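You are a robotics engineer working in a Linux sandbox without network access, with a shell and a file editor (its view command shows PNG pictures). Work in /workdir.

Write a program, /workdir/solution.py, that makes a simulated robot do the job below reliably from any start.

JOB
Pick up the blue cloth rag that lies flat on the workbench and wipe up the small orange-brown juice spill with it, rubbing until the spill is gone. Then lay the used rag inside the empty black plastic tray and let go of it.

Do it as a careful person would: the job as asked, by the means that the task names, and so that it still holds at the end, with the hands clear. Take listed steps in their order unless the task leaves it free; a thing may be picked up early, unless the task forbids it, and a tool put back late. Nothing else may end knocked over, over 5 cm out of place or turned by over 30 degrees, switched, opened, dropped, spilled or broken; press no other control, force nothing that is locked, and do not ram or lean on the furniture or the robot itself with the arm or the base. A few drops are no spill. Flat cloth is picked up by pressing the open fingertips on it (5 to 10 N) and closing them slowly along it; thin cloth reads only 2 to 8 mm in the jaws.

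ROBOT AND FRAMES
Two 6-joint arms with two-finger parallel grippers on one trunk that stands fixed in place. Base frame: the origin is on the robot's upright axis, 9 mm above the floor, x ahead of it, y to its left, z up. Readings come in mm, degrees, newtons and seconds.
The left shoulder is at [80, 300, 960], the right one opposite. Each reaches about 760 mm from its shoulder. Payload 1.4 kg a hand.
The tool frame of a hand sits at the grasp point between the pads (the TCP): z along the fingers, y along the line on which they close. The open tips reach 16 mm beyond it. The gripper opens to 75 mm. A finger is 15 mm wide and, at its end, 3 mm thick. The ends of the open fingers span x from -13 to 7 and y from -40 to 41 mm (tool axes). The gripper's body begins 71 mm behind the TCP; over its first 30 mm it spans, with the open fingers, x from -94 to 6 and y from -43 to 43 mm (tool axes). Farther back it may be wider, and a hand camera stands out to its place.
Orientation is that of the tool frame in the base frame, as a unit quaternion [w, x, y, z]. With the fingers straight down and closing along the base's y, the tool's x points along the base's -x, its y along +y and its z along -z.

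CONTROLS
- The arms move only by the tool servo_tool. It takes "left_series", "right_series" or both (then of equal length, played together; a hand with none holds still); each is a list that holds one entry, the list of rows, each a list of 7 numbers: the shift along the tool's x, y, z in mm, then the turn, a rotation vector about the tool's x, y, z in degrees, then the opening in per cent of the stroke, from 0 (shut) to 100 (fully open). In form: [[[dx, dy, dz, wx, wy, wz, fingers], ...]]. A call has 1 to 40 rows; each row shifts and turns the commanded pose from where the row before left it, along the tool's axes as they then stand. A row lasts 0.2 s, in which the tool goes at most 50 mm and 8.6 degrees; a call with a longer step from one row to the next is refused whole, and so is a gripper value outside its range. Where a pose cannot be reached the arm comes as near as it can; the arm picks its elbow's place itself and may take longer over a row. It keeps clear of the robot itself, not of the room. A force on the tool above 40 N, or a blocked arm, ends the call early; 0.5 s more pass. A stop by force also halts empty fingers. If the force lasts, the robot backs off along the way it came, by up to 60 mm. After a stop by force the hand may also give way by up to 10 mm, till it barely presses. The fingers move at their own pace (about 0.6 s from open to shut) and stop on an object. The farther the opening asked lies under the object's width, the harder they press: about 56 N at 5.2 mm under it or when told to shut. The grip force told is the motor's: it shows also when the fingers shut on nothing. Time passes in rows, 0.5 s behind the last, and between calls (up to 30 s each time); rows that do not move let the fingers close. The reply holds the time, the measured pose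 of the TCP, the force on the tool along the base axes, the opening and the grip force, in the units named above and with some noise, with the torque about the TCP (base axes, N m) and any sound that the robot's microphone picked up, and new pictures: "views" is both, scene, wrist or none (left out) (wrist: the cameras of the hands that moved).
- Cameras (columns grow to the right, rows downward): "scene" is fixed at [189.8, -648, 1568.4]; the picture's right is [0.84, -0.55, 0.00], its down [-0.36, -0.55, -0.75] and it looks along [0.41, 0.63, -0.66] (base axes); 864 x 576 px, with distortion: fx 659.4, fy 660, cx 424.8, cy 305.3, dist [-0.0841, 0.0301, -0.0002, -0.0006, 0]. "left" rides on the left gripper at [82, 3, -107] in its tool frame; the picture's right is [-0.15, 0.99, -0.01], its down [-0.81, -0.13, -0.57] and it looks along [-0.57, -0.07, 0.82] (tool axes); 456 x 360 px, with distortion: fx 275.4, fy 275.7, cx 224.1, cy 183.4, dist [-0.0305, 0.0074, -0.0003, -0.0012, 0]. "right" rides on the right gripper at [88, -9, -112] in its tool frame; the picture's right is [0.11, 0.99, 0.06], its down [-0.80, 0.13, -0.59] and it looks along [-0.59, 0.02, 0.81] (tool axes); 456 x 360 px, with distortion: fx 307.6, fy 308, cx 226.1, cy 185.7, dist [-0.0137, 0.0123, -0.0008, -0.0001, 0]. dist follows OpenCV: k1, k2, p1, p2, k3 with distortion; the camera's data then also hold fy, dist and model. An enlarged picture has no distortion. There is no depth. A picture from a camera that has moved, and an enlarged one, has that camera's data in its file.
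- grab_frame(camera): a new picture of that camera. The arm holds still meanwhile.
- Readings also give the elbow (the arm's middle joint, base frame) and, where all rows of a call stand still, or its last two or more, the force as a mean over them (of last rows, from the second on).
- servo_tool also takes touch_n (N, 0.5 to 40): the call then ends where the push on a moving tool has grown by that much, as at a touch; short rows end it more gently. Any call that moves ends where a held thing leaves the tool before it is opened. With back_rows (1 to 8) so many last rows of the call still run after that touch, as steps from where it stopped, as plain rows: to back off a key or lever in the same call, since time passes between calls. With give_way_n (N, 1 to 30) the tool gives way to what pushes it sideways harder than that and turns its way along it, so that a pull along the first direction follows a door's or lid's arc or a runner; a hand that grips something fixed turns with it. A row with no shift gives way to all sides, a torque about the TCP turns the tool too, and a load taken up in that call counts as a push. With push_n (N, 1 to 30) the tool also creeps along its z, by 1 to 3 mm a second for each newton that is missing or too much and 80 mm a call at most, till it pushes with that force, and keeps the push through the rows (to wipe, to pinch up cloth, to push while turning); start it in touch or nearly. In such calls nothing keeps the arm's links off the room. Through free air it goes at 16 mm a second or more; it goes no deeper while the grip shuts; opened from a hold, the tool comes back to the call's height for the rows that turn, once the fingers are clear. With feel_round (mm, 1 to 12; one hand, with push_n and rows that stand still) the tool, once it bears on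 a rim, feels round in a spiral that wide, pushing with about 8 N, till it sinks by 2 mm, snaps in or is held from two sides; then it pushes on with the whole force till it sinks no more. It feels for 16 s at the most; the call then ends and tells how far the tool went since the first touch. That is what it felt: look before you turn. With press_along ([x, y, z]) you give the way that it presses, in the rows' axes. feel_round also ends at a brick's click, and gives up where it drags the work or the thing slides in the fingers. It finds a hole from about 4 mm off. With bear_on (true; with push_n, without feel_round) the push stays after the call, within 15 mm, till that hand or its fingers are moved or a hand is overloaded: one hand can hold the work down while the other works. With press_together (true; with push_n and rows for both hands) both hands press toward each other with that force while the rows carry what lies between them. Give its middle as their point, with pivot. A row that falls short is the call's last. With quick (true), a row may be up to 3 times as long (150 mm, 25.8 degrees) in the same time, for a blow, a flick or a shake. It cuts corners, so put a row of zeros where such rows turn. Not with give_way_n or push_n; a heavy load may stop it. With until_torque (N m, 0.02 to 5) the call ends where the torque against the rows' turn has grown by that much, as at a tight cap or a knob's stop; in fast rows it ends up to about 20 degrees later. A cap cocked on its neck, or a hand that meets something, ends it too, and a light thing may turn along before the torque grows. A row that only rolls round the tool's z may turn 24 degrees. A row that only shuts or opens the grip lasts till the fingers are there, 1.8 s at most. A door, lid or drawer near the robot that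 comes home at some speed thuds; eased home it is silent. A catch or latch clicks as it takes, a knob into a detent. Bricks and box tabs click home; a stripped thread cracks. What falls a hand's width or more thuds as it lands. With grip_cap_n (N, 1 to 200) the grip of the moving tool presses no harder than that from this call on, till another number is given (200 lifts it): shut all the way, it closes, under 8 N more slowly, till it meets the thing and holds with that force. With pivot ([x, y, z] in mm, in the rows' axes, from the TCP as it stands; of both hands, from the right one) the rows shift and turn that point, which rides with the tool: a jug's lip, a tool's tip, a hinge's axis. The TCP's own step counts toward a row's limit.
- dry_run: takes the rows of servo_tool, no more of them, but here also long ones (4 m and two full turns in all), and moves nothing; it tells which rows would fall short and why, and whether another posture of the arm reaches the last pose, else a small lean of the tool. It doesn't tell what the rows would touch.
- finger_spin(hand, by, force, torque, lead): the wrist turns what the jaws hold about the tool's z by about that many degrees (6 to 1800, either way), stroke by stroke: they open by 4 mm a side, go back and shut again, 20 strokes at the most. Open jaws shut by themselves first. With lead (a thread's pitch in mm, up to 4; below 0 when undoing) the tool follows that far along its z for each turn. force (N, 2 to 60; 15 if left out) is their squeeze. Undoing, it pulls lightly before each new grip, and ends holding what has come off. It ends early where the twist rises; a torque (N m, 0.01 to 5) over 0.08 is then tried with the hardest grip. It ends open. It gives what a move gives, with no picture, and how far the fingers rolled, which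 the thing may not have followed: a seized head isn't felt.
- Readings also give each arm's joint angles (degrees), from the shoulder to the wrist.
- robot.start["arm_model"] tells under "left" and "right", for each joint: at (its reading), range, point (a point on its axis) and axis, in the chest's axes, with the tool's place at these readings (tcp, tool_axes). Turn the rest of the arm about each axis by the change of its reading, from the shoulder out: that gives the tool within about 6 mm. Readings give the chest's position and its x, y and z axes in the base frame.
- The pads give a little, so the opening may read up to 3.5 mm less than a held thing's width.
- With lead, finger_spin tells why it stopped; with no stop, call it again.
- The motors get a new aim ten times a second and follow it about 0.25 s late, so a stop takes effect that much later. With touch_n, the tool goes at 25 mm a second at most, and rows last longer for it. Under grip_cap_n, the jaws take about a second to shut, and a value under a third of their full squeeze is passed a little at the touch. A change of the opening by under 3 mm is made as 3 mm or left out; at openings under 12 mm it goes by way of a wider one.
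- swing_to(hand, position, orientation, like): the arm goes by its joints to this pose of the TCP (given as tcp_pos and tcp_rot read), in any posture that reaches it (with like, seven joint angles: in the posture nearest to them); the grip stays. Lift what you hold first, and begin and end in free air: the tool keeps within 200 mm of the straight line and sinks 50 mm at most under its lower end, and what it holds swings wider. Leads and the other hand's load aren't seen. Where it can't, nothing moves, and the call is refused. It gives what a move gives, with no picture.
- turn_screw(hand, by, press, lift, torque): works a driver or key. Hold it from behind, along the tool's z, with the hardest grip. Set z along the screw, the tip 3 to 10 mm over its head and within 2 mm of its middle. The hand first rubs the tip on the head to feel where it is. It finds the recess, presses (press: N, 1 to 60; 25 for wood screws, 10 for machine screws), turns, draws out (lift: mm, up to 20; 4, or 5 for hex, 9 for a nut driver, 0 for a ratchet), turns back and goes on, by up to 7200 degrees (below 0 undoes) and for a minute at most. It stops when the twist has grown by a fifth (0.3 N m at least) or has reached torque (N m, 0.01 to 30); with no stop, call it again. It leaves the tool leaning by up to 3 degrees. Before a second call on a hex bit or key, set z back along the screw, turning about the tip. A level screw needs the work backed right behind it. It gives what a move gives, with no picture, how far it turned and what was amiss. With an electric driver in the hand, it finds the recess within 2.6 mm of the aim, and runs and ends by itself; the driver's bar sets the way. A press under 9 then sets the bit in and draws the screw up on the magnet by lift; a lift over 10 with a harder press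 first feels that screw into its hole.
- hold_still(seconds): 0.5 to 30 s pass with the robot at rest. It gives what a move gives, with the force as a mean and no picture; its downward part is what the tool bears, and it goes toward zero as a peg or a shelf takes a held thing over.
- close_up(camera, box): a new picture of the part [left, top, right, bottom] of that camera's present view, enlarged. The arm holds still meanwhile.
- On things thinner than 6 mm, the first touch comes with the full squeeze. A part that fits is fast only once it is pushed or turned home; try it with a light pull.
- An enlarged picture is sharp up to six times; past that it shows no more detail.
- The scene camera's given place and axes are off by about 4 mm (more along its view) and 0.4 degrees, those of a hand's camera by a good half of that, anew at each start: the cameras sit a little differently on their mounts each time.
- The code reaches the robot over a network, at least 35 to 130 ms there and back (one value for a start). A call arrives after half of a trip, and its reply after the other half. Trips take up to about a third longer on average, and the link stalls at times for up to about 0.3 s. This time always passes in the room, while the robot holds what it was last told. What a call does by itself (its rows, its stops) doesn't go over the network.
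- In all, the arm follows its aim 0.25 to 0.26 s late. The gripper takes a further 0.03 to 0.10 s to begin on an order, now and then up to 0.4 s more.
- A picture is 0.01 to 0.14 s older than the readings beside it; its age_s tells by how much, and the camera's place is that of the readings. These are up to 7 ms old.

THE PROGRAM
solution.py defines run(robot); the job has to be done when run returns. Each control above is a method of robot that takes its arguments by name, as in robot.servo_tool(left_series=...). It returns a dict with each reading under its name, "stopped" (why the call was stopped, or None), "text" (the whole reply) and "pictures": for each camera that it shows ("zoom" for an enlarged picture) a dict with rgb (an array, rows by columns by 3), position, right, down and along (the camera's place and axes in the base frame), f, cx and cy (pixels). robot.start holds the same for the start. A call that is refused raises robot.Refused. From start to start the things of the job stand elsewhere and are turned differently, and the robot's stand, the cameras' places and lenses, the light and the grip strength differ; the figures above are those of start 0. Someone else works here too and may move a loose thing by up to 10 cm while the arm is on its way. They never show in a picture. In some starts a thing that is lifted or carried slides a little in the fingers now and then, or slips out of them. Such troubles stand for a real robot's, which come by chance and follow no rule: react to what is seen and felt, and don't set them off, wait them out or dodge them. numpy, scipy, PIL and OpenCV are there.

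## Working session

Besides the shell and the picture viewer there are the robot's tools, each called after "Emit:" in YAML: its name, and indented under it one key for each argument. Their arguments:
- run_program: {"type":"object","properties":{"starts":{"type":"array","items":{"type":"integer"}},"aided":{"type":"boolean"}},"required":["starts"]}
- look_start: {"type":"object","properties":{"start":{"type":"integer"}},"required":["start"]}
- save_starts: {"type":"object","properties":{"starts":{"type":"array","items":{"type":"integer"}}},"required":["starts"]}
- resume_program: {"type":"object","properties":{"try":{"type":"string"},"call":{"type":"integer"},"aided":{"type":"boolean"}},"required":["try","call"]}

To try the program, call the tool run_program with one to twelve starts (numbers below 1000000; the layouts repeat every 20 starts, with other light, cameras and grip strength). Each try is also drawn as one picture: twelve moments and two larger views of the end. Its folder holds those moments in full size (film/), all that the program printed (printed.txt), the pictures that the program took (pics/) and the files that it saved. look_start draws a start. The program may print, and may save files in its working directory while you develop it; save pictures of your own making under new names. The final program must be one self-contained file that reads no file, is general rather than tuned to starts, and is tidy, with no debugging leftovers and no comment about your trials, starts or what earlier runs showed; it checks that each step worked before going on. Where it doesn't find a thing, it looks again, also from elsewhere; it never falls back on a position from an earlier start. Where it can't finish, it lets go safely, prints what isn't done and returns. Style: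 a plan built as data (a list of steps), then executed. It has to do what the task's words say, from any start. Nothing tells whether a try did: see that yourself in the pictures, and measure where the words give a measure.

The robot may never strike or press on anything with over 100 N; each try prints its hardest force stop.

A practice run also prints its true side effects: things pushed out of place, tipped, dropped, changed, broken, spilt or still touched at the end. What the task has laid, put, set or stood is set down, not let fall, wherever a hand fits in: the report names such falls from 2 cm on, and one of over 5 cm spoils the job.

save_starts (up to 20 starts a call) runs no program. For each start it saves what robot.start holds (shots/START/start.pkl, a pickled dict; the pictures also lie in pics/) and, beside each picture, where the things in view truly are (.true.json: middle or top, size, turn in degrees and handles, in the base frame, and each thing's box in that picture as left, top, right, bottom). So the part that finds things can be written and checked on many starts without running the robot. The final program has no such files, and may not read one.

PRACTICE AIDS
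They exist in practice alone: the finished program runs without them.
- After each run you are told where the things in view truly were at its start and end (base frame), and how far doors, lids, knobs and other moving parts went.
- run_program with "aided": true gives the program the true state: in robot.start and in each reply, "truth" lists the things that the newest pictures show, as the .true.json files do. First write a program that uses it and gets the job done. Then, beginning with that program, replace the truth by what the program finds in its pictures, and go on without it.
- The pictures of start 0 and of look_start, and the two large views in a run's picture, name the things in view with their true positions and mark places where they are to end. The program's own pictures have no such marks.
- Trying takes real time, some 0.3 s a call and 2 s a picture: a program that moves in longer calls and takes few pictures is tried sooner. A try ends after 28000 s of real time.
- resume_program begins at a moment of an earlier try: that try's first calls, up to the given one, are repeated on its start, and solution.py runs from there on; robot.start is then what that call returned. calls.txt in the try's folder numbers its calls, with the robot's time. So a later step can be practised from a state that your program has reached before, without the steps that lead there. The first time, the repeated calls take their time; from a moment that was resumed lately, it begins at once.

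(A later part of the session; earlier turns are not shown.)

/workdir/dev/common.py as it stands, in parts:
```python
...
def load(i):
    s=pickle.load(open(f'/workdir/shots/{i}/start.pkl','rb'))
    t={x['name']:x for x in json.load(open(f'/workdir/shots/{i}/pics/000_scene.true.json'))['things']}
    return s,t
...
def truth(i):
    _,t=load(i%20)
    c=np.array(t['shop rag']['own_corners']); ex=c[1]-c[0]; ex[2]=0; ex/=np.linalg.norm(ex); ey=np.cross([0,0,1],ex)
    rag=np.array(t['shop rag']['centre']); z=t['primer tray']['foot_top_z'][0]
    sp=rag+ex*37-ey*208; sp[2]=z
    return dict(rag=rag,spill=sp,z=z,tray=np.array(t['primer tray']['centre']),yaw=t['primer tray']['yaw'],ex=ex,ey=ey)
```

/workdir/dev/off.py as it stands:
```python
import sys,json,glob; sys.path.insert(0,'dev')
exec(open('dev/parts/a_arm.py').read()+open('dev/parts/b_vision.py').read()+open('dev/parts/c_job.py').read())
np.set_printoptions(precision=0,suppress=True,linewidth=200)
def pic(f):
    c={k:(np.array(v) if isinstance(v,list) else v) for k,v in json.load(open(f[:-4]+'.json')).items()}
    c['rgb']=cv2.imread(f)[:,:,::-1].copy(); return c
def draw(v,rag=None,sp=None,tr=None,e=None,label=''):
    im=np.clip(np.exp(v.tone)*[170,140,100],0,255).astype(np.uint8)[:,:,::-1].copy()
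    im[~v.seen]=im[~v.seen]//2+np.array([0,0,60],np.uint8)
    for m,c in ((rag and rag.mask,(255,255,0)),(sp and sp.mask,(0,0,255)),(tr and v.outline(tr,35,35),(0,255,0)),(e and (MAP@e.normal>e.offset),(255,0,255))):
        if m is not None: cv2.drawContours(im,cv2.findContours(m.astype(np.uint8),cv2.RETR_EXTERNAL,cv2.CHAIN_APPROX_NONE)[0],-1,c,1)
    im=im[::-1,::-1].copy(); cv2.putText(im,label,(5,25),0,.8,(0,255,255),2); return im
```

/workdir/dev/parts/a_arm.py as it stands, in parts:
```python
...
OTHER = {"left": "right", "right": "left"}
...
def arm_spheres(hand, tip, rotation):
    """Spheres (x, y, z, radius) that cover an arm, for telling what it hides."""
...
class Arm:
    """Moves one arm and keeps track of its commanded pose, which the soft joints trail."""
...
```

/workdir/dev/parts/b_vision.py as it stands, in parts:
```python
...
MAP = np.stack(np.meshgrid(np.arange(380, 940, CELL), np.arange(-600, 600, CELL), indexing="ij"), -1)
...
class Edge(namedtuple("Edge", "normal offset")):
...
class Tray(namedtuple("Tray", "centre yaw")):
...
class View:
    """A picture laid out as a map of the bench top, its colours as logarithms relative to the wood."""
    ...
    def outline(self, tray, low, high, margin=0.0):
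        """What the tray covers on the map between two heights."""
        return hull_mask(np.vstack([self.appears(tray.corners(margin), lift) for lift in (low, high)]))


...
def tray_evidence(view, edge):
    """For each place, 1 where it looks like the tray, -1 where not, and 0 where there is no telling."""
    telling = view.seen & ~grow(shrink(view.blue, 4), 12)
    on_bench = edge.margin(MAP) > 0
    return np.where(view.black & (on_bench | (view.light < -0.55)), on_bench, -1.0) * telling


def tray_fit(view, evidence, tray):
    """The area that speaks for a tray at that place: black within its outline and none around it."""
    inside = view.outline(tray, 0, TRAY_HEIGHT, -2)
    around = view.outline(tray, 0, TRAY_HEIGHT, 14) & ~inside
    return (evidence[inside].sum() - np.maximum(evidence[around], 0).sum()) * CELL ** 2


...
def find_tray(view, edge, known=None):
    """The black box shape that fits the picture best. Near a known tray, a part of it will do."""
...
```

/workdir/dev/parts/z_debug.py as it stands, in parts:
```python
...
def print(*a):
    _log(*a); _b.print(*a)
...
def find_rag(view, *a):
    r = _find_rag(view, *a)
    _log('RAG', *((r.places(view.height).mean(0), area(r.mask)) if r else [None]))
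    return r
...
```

```bash
cd /workdir; ls runs/016_start7; cat >> dev/off.py <<'E'
import pickle
def views(d):
    out=pickle.load(open(glob.glob(d+'/**/views.pkl',recursive=True)[0],'rb'))
    for v in out:
        v['picture']['rgb']=cv2.imdecode(v['picture']['rgb'],1)
        v['edge']=v['edge'] and Edge(*v['edge']); v['tray']=v['tray'] and Tray(*v['tray'])
    return out
def mk(v): return View(v['picture'],v['bench'],v['spheres'])
def sheet(ims,cols=3):
    ims=list(ims)
    while len(ims)%cols: ims.append(ims[0]*0)
    cv2.imwrite('dev/m.png',np.vstack([np.hstack(ims[k:k+cols]) for k in range(0,len(ims),cols)]))
E
cat > /tmp/t.py <<'E'
exec(open('dev/off.py').read())
ims=[]
for d,ks in (('runs/016_start7',[0]),('runs/016_start15',[0,3,4,5,6])):
    V=views(d)
    for k in ks:
        v=mk(V[k]); e=V[-1]['edge']; t=find_tray(v,e); print(d,k,V[k]['who'],t,t and tray_fit(v,tray_evidence(v,e),t)); ims.append(draw(v,find_rag(v),None,t,e,f'{d[-2:]} {k}'))
        if k==0: ims.append(np.dstack([(tray_evidence(v,e)*100+110).astype(np.uint8)]*3))
sheet(ims)
E
python3 /tmp/t.py; cut -c1-170 $(find runs/016_start15 -name log.txt) | grep -v "^#[0-9]* VIEW" | sed -n '5,16p;40,75p'
```

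```text
calls.txt
film
film.png
log.txt
pics
printed.txt
solution.py
views.pkl
runs/016_start7 0 look<search<survey<_logsurvey Tray(centre=array([831., 438.]), yaw=np.float64(92.16090232000117)) 37372.0
runs/016_start15 0 look<search<survey<_logsurvey None None
runs/016_start15 3 look<hand_views<search<survey None None
runs/016_start15 4 look<hand_views<search<survey Tray(centre=array([ 670., -312.]), yaw=np.float64(153.32902514712345)) 39104.0
runs/016_start15 5 look<search<locate_rag<pick_up_rag None None
runs/016_start15 6 look<search<locate_rag<take_rag None None
RAG [602.9 227.5] 28736.0
#8 t=9 l travel<swing<hand_views n=7 aim=[ 530.  300. 1110.] 36/0 off=[-1.  3.  4.] F=[-8. -1. -8.] gap=75.0 gf=0.0
#10 t=11 l travel<swing<hand_views n=7 aim=[ 475.   79. 1110.] 36/0 off=[-0.  1.  2.] F=[-8.  4. -9.] gap=75.0 gf=0.0
#12 t=14 l travel<swing<rest n=8 aim=[360. 300. 985.] 1/0 off=[ 2. -2.  0.] F=[-2. -1. -1.] gap=75.0 gf=0.0
SURVEY spill [639.2  16.5] 3224.0 tray [ 670.  -311.7] 153 edge [ 1.  -0.1] 484.0
RAG [603.  227.4] 28732.0
#13 TRAY [ 670.  -311.7] 153 -> [ 651.3 -264.5] 161 locate_rag<pick_up_rag
RAG [602.9 227.4] 28728.0
#15 t=17 l travel<swing<pinch n=8 aim=[600. 224. 970.] 30/0 off=[-2.  2.  4.] F=[-1.  2.  0.] gap=75.0 gf=0.1
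#16 t=18 l pinch<take_rag<pick_up_rag n=3 aim=[600. 224. 911.] 24/0 off=[-1.  1.  5.] F=[5. 1. 1.] gap=75.0 gf=0.1
#18 t=20 l bear_down<pinch<take_rag n=7 aim=[584. 226. 851.] 16/0 off=[10.  0. 37.] F=[-12.   2.   7.] gap=75.0 gf=0.1
#20 t=25 l gather<pinch<take_rag n=13 aim=[584. 226. 851.] 16/0 off=[15. -0. 38.] F=[ 4.  0. 11.] gap=4.3 gf=55.0
#49 t=93 r gather<pinch<take_rag n=2 aim=[ 639. -255.  851.] 27/0 off=[18. -1. 40.] F=[3. 0. 9.] gap=0.0 gf=42.4
Setback while trying to get the rag into the hand on the tray's side: the fingers shut on nothing
#50 t=95 r travel<rise<rest n=6 aim=[ 657. -256.  989.] 42/0 off=[  0.  -0. -10.] F=[-4.  0. -3.] gap=0.0 gf=42.1
#51 t=97 r travel<swing<rest n=9 aim=[ 360. -300.  985.] 1/0 off=[ 3.  1. -2.] F=[ 0.  0. -1.] gap=0.0 gf=43.0
RAG [ 659.7 -251.2] 16808.0
#53 t=100 r travel<swing<pinch n=9 aim=[ 657. -256.  974.] 40/0 off=[-3. -3.  3.] F=[-14.  -2.  -4.] gap=75.0 gf=0.0
#54 t=101 r pinch<take_rag<pass_rag_to_tray_side n=3 aim=[ 657. -256.  922.] 35/0 off=[-0. -2.  5.] F=[ 1. -1.  1.] gap=75.0 gf=0.1
#56 t=103 r bear_down<pinch<take_rag n=7 aim=[ 641. -257.  862.] 28/0 off=[ 8. -1. 28.] F=[-9. -1.  3.] gap=75.0 gf=0.1
#57 t=104 r bear_down<pinch<take_rag n=2 aim=[ 641. -257.  851.] 28/0 off=[15. -2. 40.] F=[ 5.  1. 10.] gap=75.0 gf=0.2
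#59 t=108 r gather<pinch<take_rag n=13 aim=[ 641. -257.  851.] 28/0 off=[17. -2. 40.] F=[-6. -1.  4.] gap=0.0 gf=38.2
#60 t=109 r gather<pinch<take_rag n=2 aim=[ 641. -257.  851.] 28/0 off=[17. -2. 40.] F=[-8. -1.  5.] gap=0.0 gf=37.6
Setback while trying to get the rag into the hand on the tray's side: the fingers shut on nothing
#61 t=110 r travel<rise<rest n=6 aim=[ 659. -259.  989.] 42/0 off=[ -0.  -0. -12.] F=[-6.  0. -4.] gap=0.0 gf=37.6
#62 t=113 r travel<swing<rest n=9 aim=[ 360. -300.  985.] 1/0 off=[ 3. -1. -2.] F=[8. 0. 3.] gap=0.0 gf=37.8
RAG [543.6 -69. ] 15480.0
#64 t=116 r travel<swing<pinch n=9 aim=[541. -67. 974.] 28/0 off=[ 0. -3.  5.] F=[-11.  -5.  -4.] gap=75.0 gf=0.1
#65 t=117 r pinch<take_rag<pass_rag_to_tray_side n=3 aim=[541. -67. 923.] 22/0 off=[ 1. -2.  6.] F=[-5. -3. -1.] gap=75.0 gf=0.1
#66 TRAY [ 651.3 -264.5] 161 -> [ 665.  -266.2] -18 pinch<take_rag
#67 t=119 r bear_down<pinch<take_rag n=7 aim=[527. -74. 863.] 14/0 off=[ 8.  2. 27.] F=[3. 0. 8.] gap=75.0 gf=0.1
#68 t=120 r bear_down<pinch<take_rag n=2 aim=[527. -74. 850.] 14/0 off=[ 8.  2. 39.] F=[ 4.  1. 12.] gap=75.0 gf=0.1
#70 t=130 r gather<pinch<take_rag n=13 aim=[527. -74. 850.] 14/0 off=[12.  9. 39.] F=[ 3.  2. 10.] gap=8.7 gf=25.5
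#71 t=131 r gather<pinch<take_rag n=2 aim=[527. -74. 850.] 14/0 off=[12.  9. 40.] F=[ 2.  2. 12.] gap=7.4 gf=42.9
#72 t=132 r travel<rise<pinch n=7 aim=[ 538.  -65. 1023.] 34/0 off=[-0. -2. -3.] F=[8. 4. 5.] gap=7.1 gf=42.1
#73 t=135 r travel<lay_rag_in_tray n=8 aim=[ 655. -267. 1043.] 46/30 off=[-2.  0.  1.] F=[9. 1. 4.] gap=6.5 gf=48.1
#76 t=138 r lay_rag_in_tray n=10 aim=[ 665. -266.  907.] 34/30 off=[-0.  1.  5.] F=[-2.  0. -0.] gap=6.5 gf=47.9
#77 t=144 r set_fingers<let_go<lay_rag_in_tray n=1 aim=[ 665. -266.  907.] 34/30 off=[0. 1. 5.] F=[-8.  0.  0.] gap=30.4 gf=0.0
#78 t=145 r let_go<lay_rag_in_tray n=1 aim=[ 665. -266.  915.] 35/30 off=[-1.  1. -3.] F=[-4.  0. -1.] gap=75.0 gf=0.0
#79 t=146 r set_fingers<let_go<lay_rag_in_tray n=1 aim=[ 665. -266.  915.] 35/30 off=[-1.  1. -3.] F=[-4. -0. -1.] gap=75.0 gf=0.1
#80 t=148 r let_go<lay_rag_in_tray n=7 aim=[ 648. -267. 1023.] 42/30 off=[-0.  1. -9.] F=[-4.  0. -2.] gap=75.0 gf=0.0
#81 t=149 r set_fingers<let_go<lay_rag_in_tray n=1 aim=[ 648. -267. 1023.] 42/30 off=[-1.  1. -8.] F=[4. 1. 1.] gap=0.0 gf=42.6
#82 t=151 r travel<swing<rest n=9 aim=[ 360. -300.  985.] 1/0 off=[ 2.  1. -1.] F=[7. 0. 3.] gap=74.7 gf=0.1
RAG [ 661.5 -266.8] 16196.0
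REMAINS None
Done: the spill is wiped up and the rag lies in the tray.
```

View /workdir/dev/m.png

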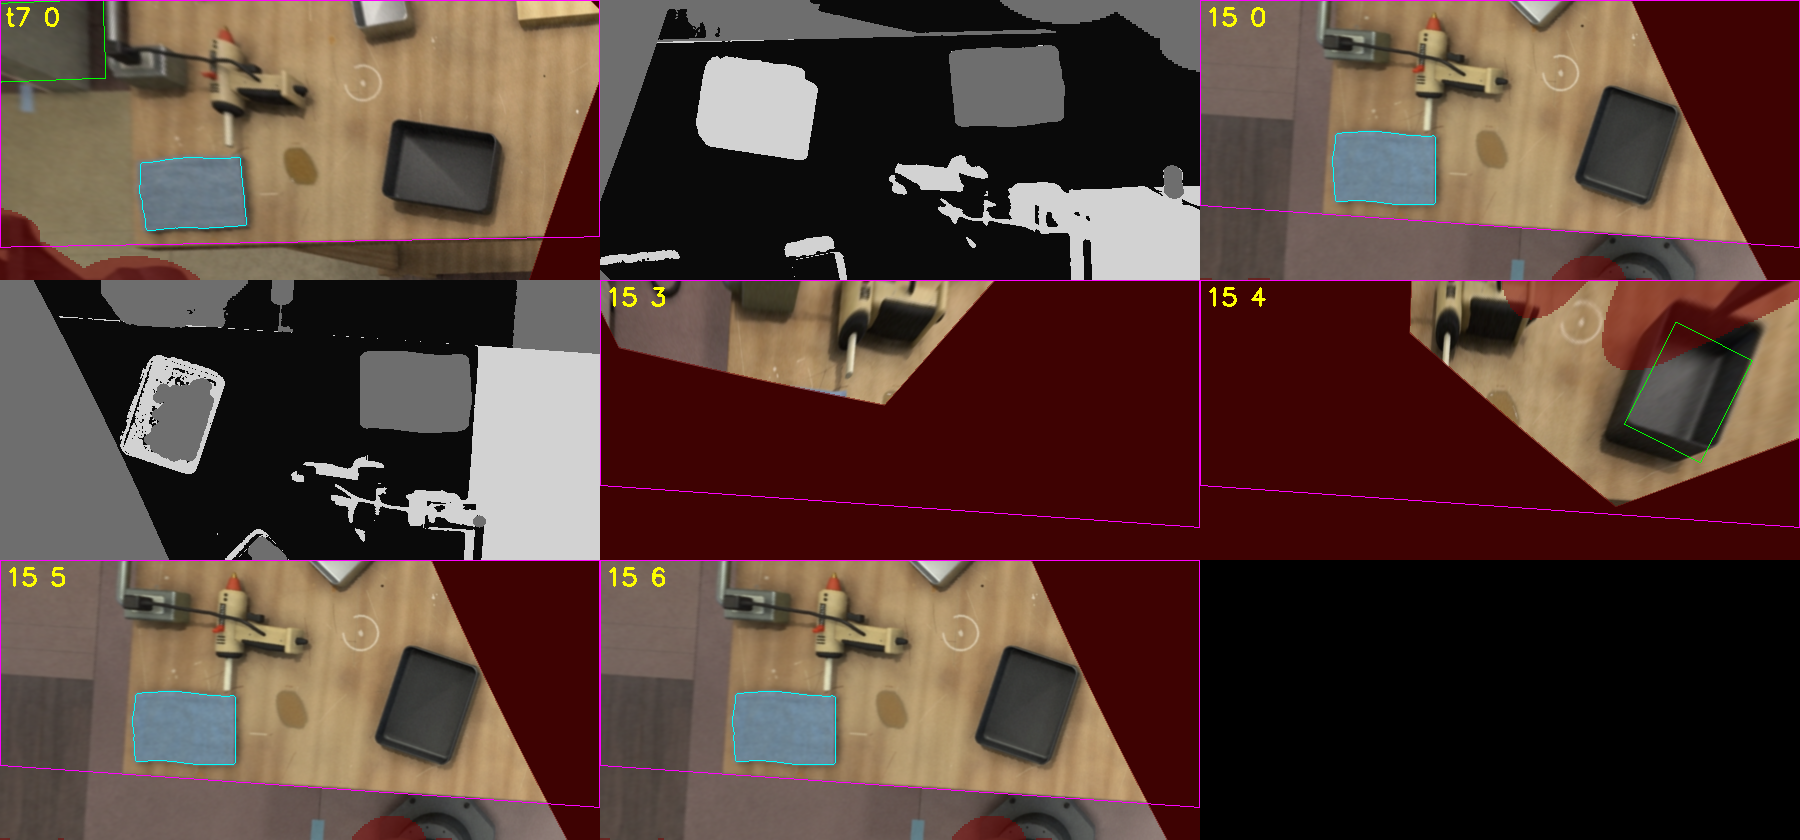

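Emit:
save_starts:
  starts: [80,81,82,83,84,85,86,87,88,89,90,91,92,93,94,95,96,97,98,99]

```text
shots/80: start.pkl, pics/000_scene.true.json, pics/000_right.true.json, pics/000_left.true.json
shots/81: start.pkl, pics/000_scene.true.json, pics/000_right.true.json, pics/000_left.true.json
shots/82: start.pkl, pics/000_scene.true.json, pics/000_right.true.json, pics/000_left.true.json
shots/83: start.pkl, pics/000_scene.true.json, pics/000_right.true.json, pics/000_left.true.json
shots/84: start.pkl, pics/000_scene.true.json, pics/000_right.true.json, pics/000_left.true.json
shots/85: start.pkl, pics/000_scene.true.json, pics/000_right.true.json, pics/000_left.true.json
shots/86: start.pkl, pics/000_scene.true.json, pics/000_right.true.json, pics/000_left.true.json
shots/87: start.pkl, pics/000_scene.true.json, pics/000_right.true.json, pics/000_left.true.json
shots/88: start.pkl, pics/000_scene.true.json, pics/000_right.true.json, pics/000_left.true.json
shots/89: start.pkl, pics/000_scene.true.json, pics/000_right.true.json, pics/000_left.true.json
shots/90: start.pkl, pics/000_scene.true.json, pics/000_right.true.json, pics/000_left.true.json
shots/91: start.pkl, pics/000_scene.true.json, pics/000_right.true.json, pics/000_left.true.json
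shots/92: start.pkl, pics/000_scene.true.json, pics/000_right.true.json, pics/000_left.true.json
shots/93: start.pkl, pics/000_scene.true.json, pics/000_right.true.json, pics/000_left.true.json
shots/94: start.pkl, pics/000_scene.true.json, pics/000_right.true.json, pics/000_left.true.json
shots/95: start.pkl, pics/000_scene.true.json, pics/000_right.true.json, pics/000_left.true.json
shots/96: start.pkl, pics/000_scene.true.json, pics/000_right.true.json, pics/000_left.true.json
shots/97: start.pkl, pics/000_scene.true.json, pics/000_right.true.json, pics/000_left.true.json
shots/98: start.pkl, pics/000_scene.true.json, pics/000_right.true.json, pics/000_left.true.json
shots/99: start.pkl, pics/000_scene.true.json, pics/000_right.true.json, pics/000_left.true.json
```

Emit:
save_starts:
  starts: [100,101,102,103,104,105,106,107,108,109,110,111,112,113,114,115,116,117,118,119]

```text
shots/100: start.pkl, pics/000_scene.true.json, pics/000_right.true.json, pics/000_left.true.json
shots/101: start.pkl, pics/000_scene.true.json, pics/000_right.true.json, pics/000_left.true.json
shots/102: start.pkl, pics/000_scene.true.json, pics/000_right.true.json, pics/000_left.true.json
shots/103: start.pkl, pics/000_scene.true.json, pics/000_right.true.json, pics/000_left.true.json
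shots/104: start.pkl, pics/000_scene.true.json, pics/000_right.true.json, pics/000_left.true.json
shots/105: start.pkl, pics/000_scene.true.json, pics/000_right.true.json, pics/000_left.true.json
shots/106: start.pkl, pics/000_scene.true.json, pics/000_right.true.json, pics/000_left.true.json
shots/107: start.pkl, pics/000_scene.true.json, pics/000_right.true.json, pics/000_left.true.json
shots/108: start.pkl, pics/000_scene.true.json, pics/000_right.true.json, pics/000_left.true.json
shots/109: start.pkl, pics/000_scene.true.json, pics/000_right.true.json, pics/000_left.true.json
shots/110: start.pkl, pics/000_scene.true.json, pics/000_right.true.json, pics/000_left.true.json
shots/111: start.pkl, pics/000_scene.true.json, pics/000_right.true.json, pics/000_left.true.json
shots/112: start.pkl, pics/000_scene.true.json, pics/000_right.true.json, pics/000_left.true.json
shots/113: start.pkl, pics/000_scene.true.json, pics/000_right.true.json, pics/000_left.true.json
shots/114: start.pkl, pics/000_scene.true.json, pics/000_right.true.json, pics/000_left.true.json
shots/115: start.pkl, pics/000_scene.true.json, pics/000_right.true.json, pics/000_left.true.json
shots/116: start.pkl, pics/000_scene.true.json, pics/000_right.true.json, pics/000_left.true.json
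shots/117: start.pkl, pics/000_scene.true.json, pics/000_right.true.json, pics/000_left.true.json
shots/118: start.pkl, pics/000_scene.true.json, pics/000_right.true.json, pics/000_left.true.json
shots/119: start.pkl, pics/000_scene.true.json, pics/000_right.true.json, pics/000_left.true.json
```

Emit:
save_starts:
  starts: [120,121,122,123,124,125,126,127,128,129,130,131,132,133,134,135,136,137,138,139]

```text
shots/120: start.pkl, pics/000_scene.true.json, pics/000_right.true.json, pics/000_left.true.json
shots/121: start.pkl, pics/000_scene.true.json, pics/000_right.true.json, pics/000_left.true.json
shots/122: start.pkl, pics/000_scene.true.json, pics/000_right.true.json, pics/000_left.true.json
shots/123: start.pkl, pics/000_scene.true.json, pics/000_right.true.json, pics/000_left.true.json
shots/124: start.pkl, pics/000_scene.true.json, pics/000_right.true.json, pics/000_left.true.json
shots/125: start.pkl, pics/000_scene.true.json, pics/000_right.true.json, pics/000_left.true.json
shots/126: start.pkl, pics/000_scene.true.json, pics/000_right.true.json, pics/000_left.true.json
shots/127: start.pkl, pics/000_scene.true.json, pics/000_right.true.json, pics/000_left.true.json
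shots/128: start.pkl, pics/000_scene.true.json, pics/000_right.true.json, pics/000_left.true.json
shots/129: start.pkl, pics/000_scene.true.json, pics/000_right.true.json, pics/000_left.true.json
shots/130: start.pkl, pics/000_scene.true.json, pics/000_right.true.json, pics/000_left.true.json
shots/131: start.pkl, pics/000_scene.true.json, pics/000_right.true.json, pics/000_left.true.json
shots/132: start.pkl, pics/000_scene.true.json, pics/000_right.true.json, pics/000_left.true.json
shots/133: start.pkl, pics/000_scene.true.json, pics/000_right.true.json, pics/000_left.true.json
shots/134: start.pkl, pics/000_scene.true.json, pics/000_right.true.json, pics/000_left.true.json
shots/135: start.pkl, pics/000_scene.true.json, pics/000_right.true.json, pics/000_left.true.json
shots/136: start.pkl, pics/000_scene.true.json, pics/000_right.true.json, pics/000_left.true.json
shots/137: start.pkl, pics/000_scene.true.json, pics/000_right.true.json, pics/000_left.true.json
shots/138: start.pkl, pics/000_scene.true.json, pics/000_right.true.json, pics/000_left.true.json
shots/139: start.pkl, pics/000_scene.true.json, pics/000_right.true.json, pics/000_left.true.json
```

Emit:
save_starts:
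  starts: [140,141,142,143,144,145,146,147,148,149,150,151,152,153,154,155,156,157,158,159]

```text
shots/140: start.pkl, pics/000_scene.true.json, pics/000_right.true.json, pics/000_left.true.json
shots/141: start.pkl, pics/000_scene.true.json, pics/000_right.true.json, pics/000_left.true.json
shots/142: start.pkl, pics/000_scene.true.json, pics/000_right.true.json, pics/000_left.true.json
shots/143: start.pkl, pics/000_scene.true.json, pics/000_right.true.json, pics/000_left.true.json
shots/144: start.pkl, pics/000_scene.true.json, pics/000_right.true.json, pics/000_left.true.json
shots/145: start.pkl, pics/000_scene.true.json, pics/000_right.true.json, pics/000_left.true.json
shots/146: start.pkl, pics/000_scene.true.json, pics/000_right.true.json, pics/000_left.true.json
shots/147: start.pkl, pics/000_scene.true.json, pics/000_right.true.json, pics/000_left.true.json
shots/148: start.pkl, pics/000_scene.true.json, pics/000_right.true.json, pics/000_left.true.json
shots/149: start.pkl, pics/000_scene.true.json, pics/000_right.true.json, pics/000_left.true.json
shots/150: start.pkl, pics/000_scene.true.json, pics/000_right.true.json, pics/000_left.true.json
shots/151: start.pkl, pics/000_scene.true.json, pics/000_right.true.json, pics/000_left.true.json
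shots/152: start.pkl, pics/000_scene.true.json, pics/000_right.true.json, pics/000_left.true.json
shots/153: start.pkl, pics/000_scene.true.json, pics/000_right.true.json, pics/000_left.true.json
shots/154: start.pkl, pics/000_scene.true.json, pics/000_right.true.json, pics/000_left.true.json
shots/155: start.pkl, pics/000_scene.true.json, pics/000_right.true.json, pics/000_left.true.json
shots/156: start.pkl, pics/000_scene.true.json, pics/000_right.true.json, pics/000_left.true.json
shots/157: start.pkl, pics/000_scene.true.json, pics/000_right.true.json, pics/000_left.true.json
shots/158: start.pkl, pics/000_scene.true.json, pics/000_right.true.json, pics/000_left.true.json
shots/159: start.pkl, pics/000_scene.true.json, pics/000_right.true.json, pics/000_left.true.json
```

```bash
cd /workdir && cat > /tmp/t.py <<'E'
exec(open('dev/off.py').read())
from common import load,truth
class R: pass
rows=[]
for i in range(160):
    s,_=load(i); T=truth(i); r=R(); r.start=s
    arms=[Arm(r,h) for h in OTHER]
    v=View(s['pictures']['scene'],T['z'],np.vstack([arm_spheres(a.hand,a.tip,a.rotation) for a in arms]))
    d=MAP-T['rag'][:2]; rag=(abs(d@T['ex'][:2])<48)&(abs(d@T['ey'][:2])<75)&v.seen
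    t=Tray(T['tray'][:2],T['yaw']); tr=v.outline(t,0,35,-22)&v.seen; fl=tr&(v.light>np.percentile(v.light[tr],50)) if tr.sum()>100 else None
    if rag.sum()<100 or fl is None: continue
    sm=cv2.GaussianBlur(v.coolness,(0,0),1.5)
    rows.append([i,np.median(sm[rag]),np.percentile(sm[rag],3),np.median(v.light[rag]),np.median(sm[fl]),np.percentile(sm[fl],97),np.median(v.light[fl]),np.percentile(v.light[fl],97),np.percentile(v.light[v.outline(t,0,35)&v.seen],10)])
rows=np.array(rows); np.set_printoptions(precision=2)
print('i ragc ragc3 ragl trayc trayc97 trayl trayl97 wall'); print(np.percentile(rows,[0,5,50,95,100],axis=0))
print('diff c',np.percentile(rows[:,1]-rows[:,4],[0,5,50,95,100]),'ratio',np.percentile(rows[:,4]/rows[:,1],[0,5,50,95,100]),'diff l',np.percentile(rows[:,3]-rows[:,6],[0,5,50,95,100]))
print(rows[np.argsort(rows[:,1]-rows[:,5])[:8]]); print(rows[np.argsort(-rows[:,7])[:5]])
E
python3 /tmp/t.py
```

```text
i ragc ragc3 ragl trayc trayc97 trayl trayl97 wall
[[  0.     0.6    0.4   -0.31   0.34   0.36  -1.19  -1.06  -2.37]
 [  7.95   0.68   0.65  -0.26   0.39   0.4   -1.13  -1.01  -2.07]
 [ 79.5    0.78   0.76  -0.15   0.46   0.48  -0.94  -0.75  -1.56]
 [151.05   0.89   0.87  -0.04   0.56   0.58  -0.55  -0.42  -1.3 ]
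 [159.     0.96   0.95   0.04   0.61   0.63  -0.24  -0.05  -1.27]]
diff c [0.22 0.25 0.31 0.37 0.4 ] ratio [0.5  0.54 0.6  0.66 0.69] diff l [0.1  0.36 0.78 1.07 1.12]
[[132.     0.61   0.58  -0.19   0.39   0.41  -0.9   -0.82  -1.82]
 [ 52.     0.63   0.4   -0.08   0.4    0.41  -0.85  -0.8   -1.65]
 [116.     0.7    0.68  -0.03   0.46   0.49  -1.02  -0.9   -1.3 ]
 [148.     0.77   0.74  -0.07   0.54   0.55  -1.16  -0.94  -1.43]
 [ 35.     0.68   0.66  -0.16   0.42   0.45  -1.04  -0.88  -1.43]
 [101.     0.72   0.7   -0.05   0.48   0.5   -0.98  -0.79  -1.29]
 [ 19.     0.69   0.66  -0.04   0.43   0.46  -1.05  -0.83  -1.34]
 [ 39.     0.68   0.66  -0.11   0.44   0.45  -0.87  -0.79  -1.71]]
[[ 81.     0.74   0.71  -0.13   0.48   0.49  -0.85  -0.05  -1.78]
 [111.     0.8    0.77  -0.04   0.47   0.48  -0.24  -0.21  -1.92]
 [ 91.     0.82   0.79  -0.23   0.45   0.46  -0.33  -0.27  -1.67]
 [131.     0.87   0.84  -0.21   0.5    0.51  -0.33  -0.29  -2.02]
 [ 46.     0.7    0.68  -0.16   0.4    0.41  -0.37  -0.3   -1.73]]
```

```bash
cd /workdir; cat dev/build.sh; cat dev/ed.py; cat dev/off.py; cat dev/common.py; cat dev/parts/b_vision.py
```

```text
#!/bin/bash
# usage: build.sh [final|debug] [extra file]
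cd /workdir
cat dev/parts/a_arm.py dev/parts/b_vision.py dev/parts/c_job.py > solution.py
if [ "$1" != final ]; then
  cat dev/parts/z_debug.py >> solution.py
  [ -n "$2" ] && cat "$2" >> solution.py
  cat >> solution.py <<'F'
_run = run
def run(robot):
    try:
        _run(_Spy(robot))
    finally:
        _finish()
F
fi
python3 -m py_compile solution.py
def sub(s, old, new):
    assert s.count(old) == 1, (s.count(old), old)
    return s.replace(old, new)
def between(s, a, b, new):
    i = s.index(a); j = s.index(b, i) if b else len(s)
    return s[:i] + new + s[j:]
A,B,C='/workdir/dev/parts/a_arm.py','/workdir/dev/parts/b_vision.py','/workdir/dev/parts/c_job.py'
import sys,json,glob; sys.path.insert(0,'dev')
exec(open('dev/parts/a_arm.py').read()+open('dev/parts/b_vision.py').read()+open('dev/parts/c_job.py').read())
np.set_printoptions(precision=0,suppress=True,linewidth=200)
def pic(f):
    c={k:(np.array(v) if isinstance(v,list) else v) for k,v in json.load(open(f[:-4]+'.json')).items()}
    c['rgb']=cv2.imread(f)[:,:,::-1].copy(); return c
def draw(v,rag=None,sp=None,tr=None,e=None,label=''):
    im=np.clip(np.exp(v.tone)*[170,140,100],0,255).astype(np.uint8)[:,:,::-1].copy()
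    im[~v.seen]=im[~v.seen]//2+np.array([0,0,60],np.uint8)
    for m,c in ((rag and rag.mask,(255,255,0)),(sp and sp.mask,(0,0,255)),(tr and v.outline(tr,35,35),(0,255,0)),(e and (MAP@e.normal>e.offset),(255,0,255))):
        if m is not None: cv2.drawContours(im,cv2.findContours(m.astype(np.uint8),cv2.RETR_EXTERNAL,cv2.CHAIN_APPROX_NONE)[0],-1,c,1)
    im=im[::-1,::-1].copy(); cv2.putText(im,label,(5,25),0,.8,(0,255,255),2); return im
import pickle
def views(d):
    out=pickle.load(open(glob.glob(d+'/**/views.pkl',recursive=True)[0],'rb'))
    for v in out:
        v['picture']['rgb']=cv2.imdecode(v['picture']['rgb'],1)
        v['edge']=v['edge'] and Edge(*v['edge']); v['tray']=v['tray'] and Tray(*v['tray'])
    return out
def mk(v): return View(v['picture'],v['bench'],v['spheres'])
def sheet(ims,cols=3):
    ims=list(ims)
    while len(ims)%cols: ims.append(ims[0]*0)
    cv2.imwrite('dev/m.png',np.vstack([np.hstack(ims[k:k+cols]) for k in range(0,len(ims),cols)]))
import pickle, json, cv2, numpy as np
def load(i):
    s=pickle.load(open(f'/workdir/shots/{i}/start.pkl','rb'))
    t={x['name']:x for x in json.load(open(f'/workdir/shots/{i}/pics/000_scene.true.json'))['things']}
    return s,t
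def project(cam,P):
    d=np.asarray(P,float)-np.asarray(cam['position'])
    z=d@np.asarray(cam['along']); x=d@np.asarray(cam['right'])/z; y=d@np.asarray(cam['down'])/z
    k1,k2,p1,p2,k3=cam.get('dist',[0]*5)
    r=x*x+y*y; g=1+k1*r+k2*r*r+k3*r**3
    xd=x*g+2*p1*x*y+p2*(r+2*x*x); yd=y*g+p1*(r+2*y*y)+2*p2*x*y
    return np.stack([cam['cx']+cam['f']*xd,cam['cy']+cam.get('fy',cam['f'])*yd],-1)
def top(cam,z,x0=400,x1=950,y0=-520,y1=520,res=2):
    xs=np.arange(x1,x0,-res);ys=np.arange(y1,y0,-res)
    X,Y=np.meshgrid(xs,ys,indexing='ij')
    uv=project(cam,np.stack([X,Y,np.full(X.shape,z)],-1)).astype(np.float32)
    return cv2.remap(cam['rgb'],uv[...,0],uv[...,1],cv2.INTER_LINEAR)
def truth(i):
    _,t=load(i%20)
    c=np.array(t['shop rag']['own_corners']); ex=c[1]-c[0]; ex[2]=0; ex/=np.linalg.norm(ex); ey=np.cross([0,0,1],ex)
    rag=np.array(t['shop rag']['centre']); z=t['primer tray']['foot_top_z'][0]
    sp=rag+ex*37-ey*208; sp[2]=z
    return dict(rag=rag,spill=sp,z=z,tray=np.array(t['primer tray']['centre']),yaw=t['primer tray']['yaw'],ex=ex,ey=ey)


# ---------------------------------------------------------------- seeing

CELL = 2.0
MAP = np.stack(np.meshgrid(np.arange(380, 940, CELL), np.arange(-600, 600, CELL), indexing="ij"), -1)
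TRAY_HALF, TRAY_HEIGHT = np.array([100.0, 75.0]), 35.0
FLAT_RAG_AREA = 27000.0
CORNER_SIGNS = np.array([[1, 1], [1, -1], [-1, -1], [-1, 1]])


class Patch(namedtuple("Patch", "view mask thickness")):
    def places(self, bench):
        """Where the patch lies if the bench is that high."""
        return self.view.lies(MAP[self.mask], bench + self.thickness - self.view.height)


class Edge(namedtuple("Edge", "normal offset")):
    def margin(self, places):
        """How far places lie in from the bench's near edge."""
        return places[..., :2] @ self.normal - self.offset


class Tray(namedtuple("Tray", "centre yaw")):
    @property
    def axes(self):
        cos, sin = np.cos(np.radians(self.yaw)), np.sin(np.radians(self.yaw))
        return np.array([[cos, sin], [-sin, cos]])

    def corners(self, margin=0.0):
        return self.centre + (CORNER_SIGNS * (TRAY_HALF + margin)) @ self.axes

    def outside(self, places):
        """How far places lie outside the rim; below zero inside it."""
        beyond = np.abs((places[..., :2] - self.centre) @ self.axes.T) - TRAY_HALF
        return np.linalg.norm(np.maximum(beyond, 0), axis=-1) + np.minimum(beyond.max(-1), 0)


def project(picture, points):
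    """The pixels at which a camera shows points; far outside the picture for those it cannot show."""
    offset = points - picture["position"]
    depth = np.maximum(offset @ picture["along"], 1.0)
    x, y = (np.clip(offset @ picture[axis] / depth, -1.5, 1.5) for axis in ("right", "down"))
    k1, k2, p1, p2, k3 = picture.get("dist", np.zeros(5))
    r2 = x * x + y * y
    gain = 1 + r2 * (k1 + r2 * (k2 + r2 * k3))
    column = picture["f"] * (x * gain + 2 * p1 * x * y + p2 * (r2 + 2 * x * x))
    row = picture.get("fy", picture["f"]) * (y * gain + p1 * (r2 + 2 * y * y) + 2 * p2 * x * y)
    pixels = np.stack([column + picture["cx"], row + picture["cy"]], -1)
    return np.where((r2 < 1.5 ** 2)[..., None], pixels, -1e4)


def disc(radius):
    size = 2 * int(round(radius / CELL)) + 1
    return cv2.getStructuringElement(cv2.MORPH_ELLIPSE, (size, size))


def grow(mask, radius):
    return cv2.dilate(mask.astype(np.uint8), disc(radius)) > 0


def shrink(mask, radius):
    return cv2.erode(mask.astype(np.uint8), disc(radius)) > 0


def area(mask):
    return np.count_nonzero(mask) * CELL ** 2


def depth_inside(mask):
    return ndimage.distance_transform_edt(mask) * CELL


def blobs(mask, least_area):
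    """The connected parts of a mask, largest first."""
    labels, _ = ndimage.label(mask)
    sizes = np.bincount(labels.ravel())[1:] * CELL ** 2
    return [labels == index + 1 for index in np.argsort(-sizes) if sizes[index] >= least_area]


def hull_mask(places):
    cells = (places - MAP[0, 0])[:, ::-1] / CELL
    mask = np.zeros(MAP.shape[:2], np.uint8)
    cv2.fillConvexPoly(mask, cv2.convexHull(np.round(cells * 16).astype(np.int32)), 1, shift=4)
    return mask > 0


def local_mean(values, mask, width):
    """A smooth mean of the values under the mask, tending to zero far from it."""
    weight = mask.astype(np.float32)[..., None]
    total = cv2.GaussianBlur(values * weight, (0, 0), width / CELL)
    return total / (cv2.GaussianBlur(weight, (0, 0), width / CELL)[..., None] + 1e-3)


class View:
    """A picture laid out as a map of the bench top, its colours as logarithms relative to the wood."""

    def __init__(self, picture, height, spheres):
        self.eye, self.height = np.array(picture["position"], float), height
        points = np.dstack([MAP, np.full(MAP.shape[:2], height)])
        pixels = project(picture, points).astype(np.float32)
        size = np.array(picture["rgb"].shape[1::-1])
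        framed = ((pixels > 1) & (pixels < size - 2)).all(-1)
        self.seen = framed & ~hidden(self.eye, points[::2, ::2], spheres).repeat(2, 0).repeat(2, 1)

        pixels_per_cell = picture["f"] * CELL / (1.4 * abs(self.eye[2] - height))
        rgb = cv2.GaussianBlur(picture["rgb"].astype(np.float32), (0, 0), np.clip(pixels_per_cell / 2, 0.8, 4))
        colour = np.log(cv2.remap(rgb, pixels[..., 0], pixels[..., 1], cv2.INTER_LINEAR) + 4)
        self.tone = colour - self.wood_colour(colour[self.seen])
        self.light, self.coolness = self.tone[..., 1], self.tone[..., 2] - self.tone[..., 0]

        dark = shrink(framed & (self.light < -0.55) & (self.coolness > 0.28), 3)
        grey = np.clip(np.median(self.coolness[dark]), 0.33, 0.58) if area(dark) > 2000 else 0.45
        self.blue = self.seen & (self.coolness > grey + 0.13) & (self.light > -1.0)
        self.black = self.seen & ~self.blue & (self.light < np.where(self.coolness > 0.55 * grey, -0.25, -0.6))
        self.wood = self.seen & (np.abs(self.coolness) < 0.2) & (np.abs(self.light) < 0.5)

    @staticmethod
    def wood_colour(samples):
        """The typical colour of the brightest and warmest part of the map."""
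        if len(samples) == 0:
            return np.zeros(3, np.float32)
        woodiness = samples[:, 0] - samples[:, 2] + 0.4 * samples[:, 1]
        return np.median(samples[woodiness >= np.percentile(woodiness, 60)], axis=0)

    def appears(self, places, lift):
        """Where places that are this far over the bench show on the map."""
        drop = self.eye[2] - self.height
        return self.eye[:2] + (places - self.eye[:2]) * drop / (drop - lift)

    def lies(self, places, lift):
        """Where things that show at these places truly are if they are this far over the bench."""
        drop = self.eye[2] - self.height
        return self.eye[:2] + (places - self.eye[:2]) * (drop - lift) / drop

    def outline(self, tray, low, high, margin=0.0):
        """What the tray covers on the map between two heights."""
        return hull_mask(np.vstack([self.appears(tray.corners(margin), lift) for lift in (low, high)]))


def find_rag(view, edge=None):
    """The largest broad blue patch on the bench; narrow blue things such as tape do not count."""
    blue = shrink(grow(grow(shrink(view.blue, 2), 2), 6), 6)
    for core in blobs(grow(shrink(blue, 16), 16), 2000):
        if edge is None or edge.margin(MAP[core]).max() > 0:
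            mask = ndimage.binary_fill_holes(blobs(blue & grow(core, 30), 0)[0])
            return Patch(view, mask, np.clip(30 * (1 - area(mask) / FLAT_RAG_AREA), 2, 20))
    return None


def has_moved(rag, view, edge):
    """Whether a new view shows wood where the rag lay, or cloth beside that place."""
    bared = shrink(rag.mask, 10) & view.wood
    covered = shrink(view.blue, 4) & grow(rag.mask, 120) & ~grow(rag.mask, 8) & rag.view.wood & (edge.margin(MAP) > 0)
    return area(bared | covered) > 1500


def staining(view, plain):
    """How much darker than the plain wood around it each place is, and how much more orange."""
    red, green, blue = np.moveaxis(view.tone - local_mean(view.tone, plain, 30), -1, 0)
    return -(green + blue) / 2, red - (green + blue) / 2


def find_spill(view, edge):
    """A compact patch in reach, darker and more orange than the bare wood that surrounds it."""
    darker, _ = staining(view, view.wood)
    darker, orange = staining(view, view.wood & (darker < 0.1))
    stained = view.seen & (edge.margin(MAP) > 0) & (darker > 0.14) & (orange > 0.05) & (darker + orange > 0.24)
    for mask in blobs(grow(shrink(ndimage.binary_fill_holes(stained), 8), 8), 700):
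        centre, ring = MAP[mask].mean(0), grow(mask, 20) & ~grow(mask, 8) & view.seen
        compact = 0.8 * area(hull_mask(MAP[mask])) < area(mask) < min(9 * depth_inside(mask).max() ** 2, 9000)
        bare = view.wood & (darker < 0.6 * np.median(darker[mask]))
        redness = np.median((view.tone[..., 0] - view.light)[mask])
        in_reach = stretch(nearer_hand(centre), centre) < 780
        if compact and in_reach and 0.03 < redness < 0.5 and area(ring & bare) > 0.8 * area(ring):
            return Patch(view, mask, 0.0)
    return None


def find_remains(view, spill):
    """What is left of the spill. The faint trace of damp wood does not count."""
    before = spill.view
    darker, orange = staining(before, before.wood & ~grow(spill.mask, 8))
    full_darker, full_orange = np.median(darker[spill.mask]), np.median(orange[spill.mask])
    region = grow(hull_mask(spill.places(view.height)), 20)
    darker, _ = staining(view, view.wood)
    darker, orange = staining(view, view.wood & (darker < 0.1))
    stained = region & view.seen & (darker > 0.45 * full_darker) & (orange > 0.3 * full_orange)
    spots = blobs(grow(shrink(stained, 2), 2), 36)
    return Patch(view, np.any(spots, axis=0), 0.0) if spots else None


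def tray_evidence(view, edge):
    """For each place, 1 where it looks like the tray, -1 where not, and 0 where there is no telling."""
    telling = view.seen & ~grow(shrink(view.blue, 4), 12)
    on_bench = edge.margin(MAP) > 0
    return np.where(view.black & (on_bench | (view.light < -0.55)), on_bench, -1.0) * telling


def tray_fit(view, evidence, tray):
    """The area that speaks for a tray at that place: black within its outline and none around it."""
    inside = view.outline(tray, 0, TRAY_HEIGHT, -2)
    around = view.outline(tray, 0, TRAY_HEIGHT, 14) & ~inside
    return (evidence[inside].sum() - np.maximum(evidence[around], 0).sum()) * CELL ** 2


def stands_out(view, edge, evidence, tray):
    """Whether a fitted tray is black nearly throughout and has bright wood around it."""
    inside = view.outline(tray, 0, TRAY_HEIGHT, -2)
    around = view.outline(tray, 0, TRAY_HEIGHT, 40) & ~grow(inside, 15) & (evidence != 0) & (edge.margin(MAP) > 0)
    if tray_fit(view, evidence, tray) < 0.65 * area(inside & (evidence != 0)):
        return False
    if area(around & view.wood) <= 0.7 * area(around):
        return False
    surround = np.median(view.light[around])
    return surround > -0.35 and np.median(view.light[inside & view.black]) < surround - 0.35


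def find_tray(view, edge, known=None):
    """The black box shape that fits the picture best. Near a known tray, a part of it will do."""
    evidence = tray_evidence(view, edge)
    likely = cv2.blur(evidence, (60, 60)) - 0.7 * cv2.blur(np.maximum(evidence, 0), (160, 160))
    centre, radius, least_fit = (known.centre, 140, 6000) if known else (MAP[0, 0], np.inf, 18000)
    likely[np.linalg.norm(MAP - centre, axis=-1) > radius] = -np.inf
    spread = np.vstack([np.zeros(3), np.diag([25.0, 25.0, 20.0])])

    def misfit(values):
        return -tray_fit(view, evidence, Tray(values[:2], values[2]))

    fits = []
    for _ in range(3):
        seed = MAP[np.unravel_index(likely.argmax(), likely.shape)]
        likely[np.linalg.norm(MAP - seed, axis=-1) < min(radius / 2, 180)] = -np.inf
        for yaw in range(0, 180, 30):
            options = {"initial_simplex": [*seed, yaw] + spread, "xatol": 0.7, "fatol": 40}
            fit = optimize.minimize(misfit, [*seed, yaw], method="Nelder-Mead", options=options)
            if -fit.fun > least_fit and np.linalg.norm(fit.x[:2] - centre) < radius:
                fits.append(fit)
    trays = (Tray(fit.x[:2], fit.x[2]) for fit in sorted(fits, key=lambda fit: fit.fun))
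    return next((tray for tray in trays if stands_out(view, edge, evidence, tray)), None)


def find_edge(view, on_bench):
    """The bench's near edge: the straight line, on the robot's side of a place on the bench,
    along which the bright wood ends most clearly."""
    woodiness = view.light - view.coolness
    bright = view.wood & (woodiness > -0.3)
    step = np.clip(np.roll(woodiness, -3, 0) - np.roll(woodiness, 3, 0), -0.25, 0.25)
    merit = step * (np.roll(bright, -3, 0) & np.roll(view.seen, 3, 0))
    merit -= 0.002 * np.cumsum(bright & (woodiness > -0.12), 0)
    merit[:4] = 0
    columns = np.flatnonzero(np.abs(MAP[0, :, 1]) < 400)[::3]
    best, best_score = None, 0.03
    for angle in np.radians(np.arange(-25, 25.1, 0.5)):
        normal = np.array([np.cos(angle), np.sin(angle)])
        offsets = np.arange(MAP[0, 0, 0], on_bench @ normal - 20, CELL)
        rows = ((offsets[:, None] - MAP[0, columns, 1] * normal[1]) / normal[0] - MAP[0, 0, 0]) / CELL
        scores = merit[np.clip(rows, 0, len(MAP) - 1).round().astype(int), columns].mean(1)
        if scores.size and scores.max() > best_score:
            best, best_score = Edge(normal, offsets[scores.argmax()]), scores.max()
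    return best
```

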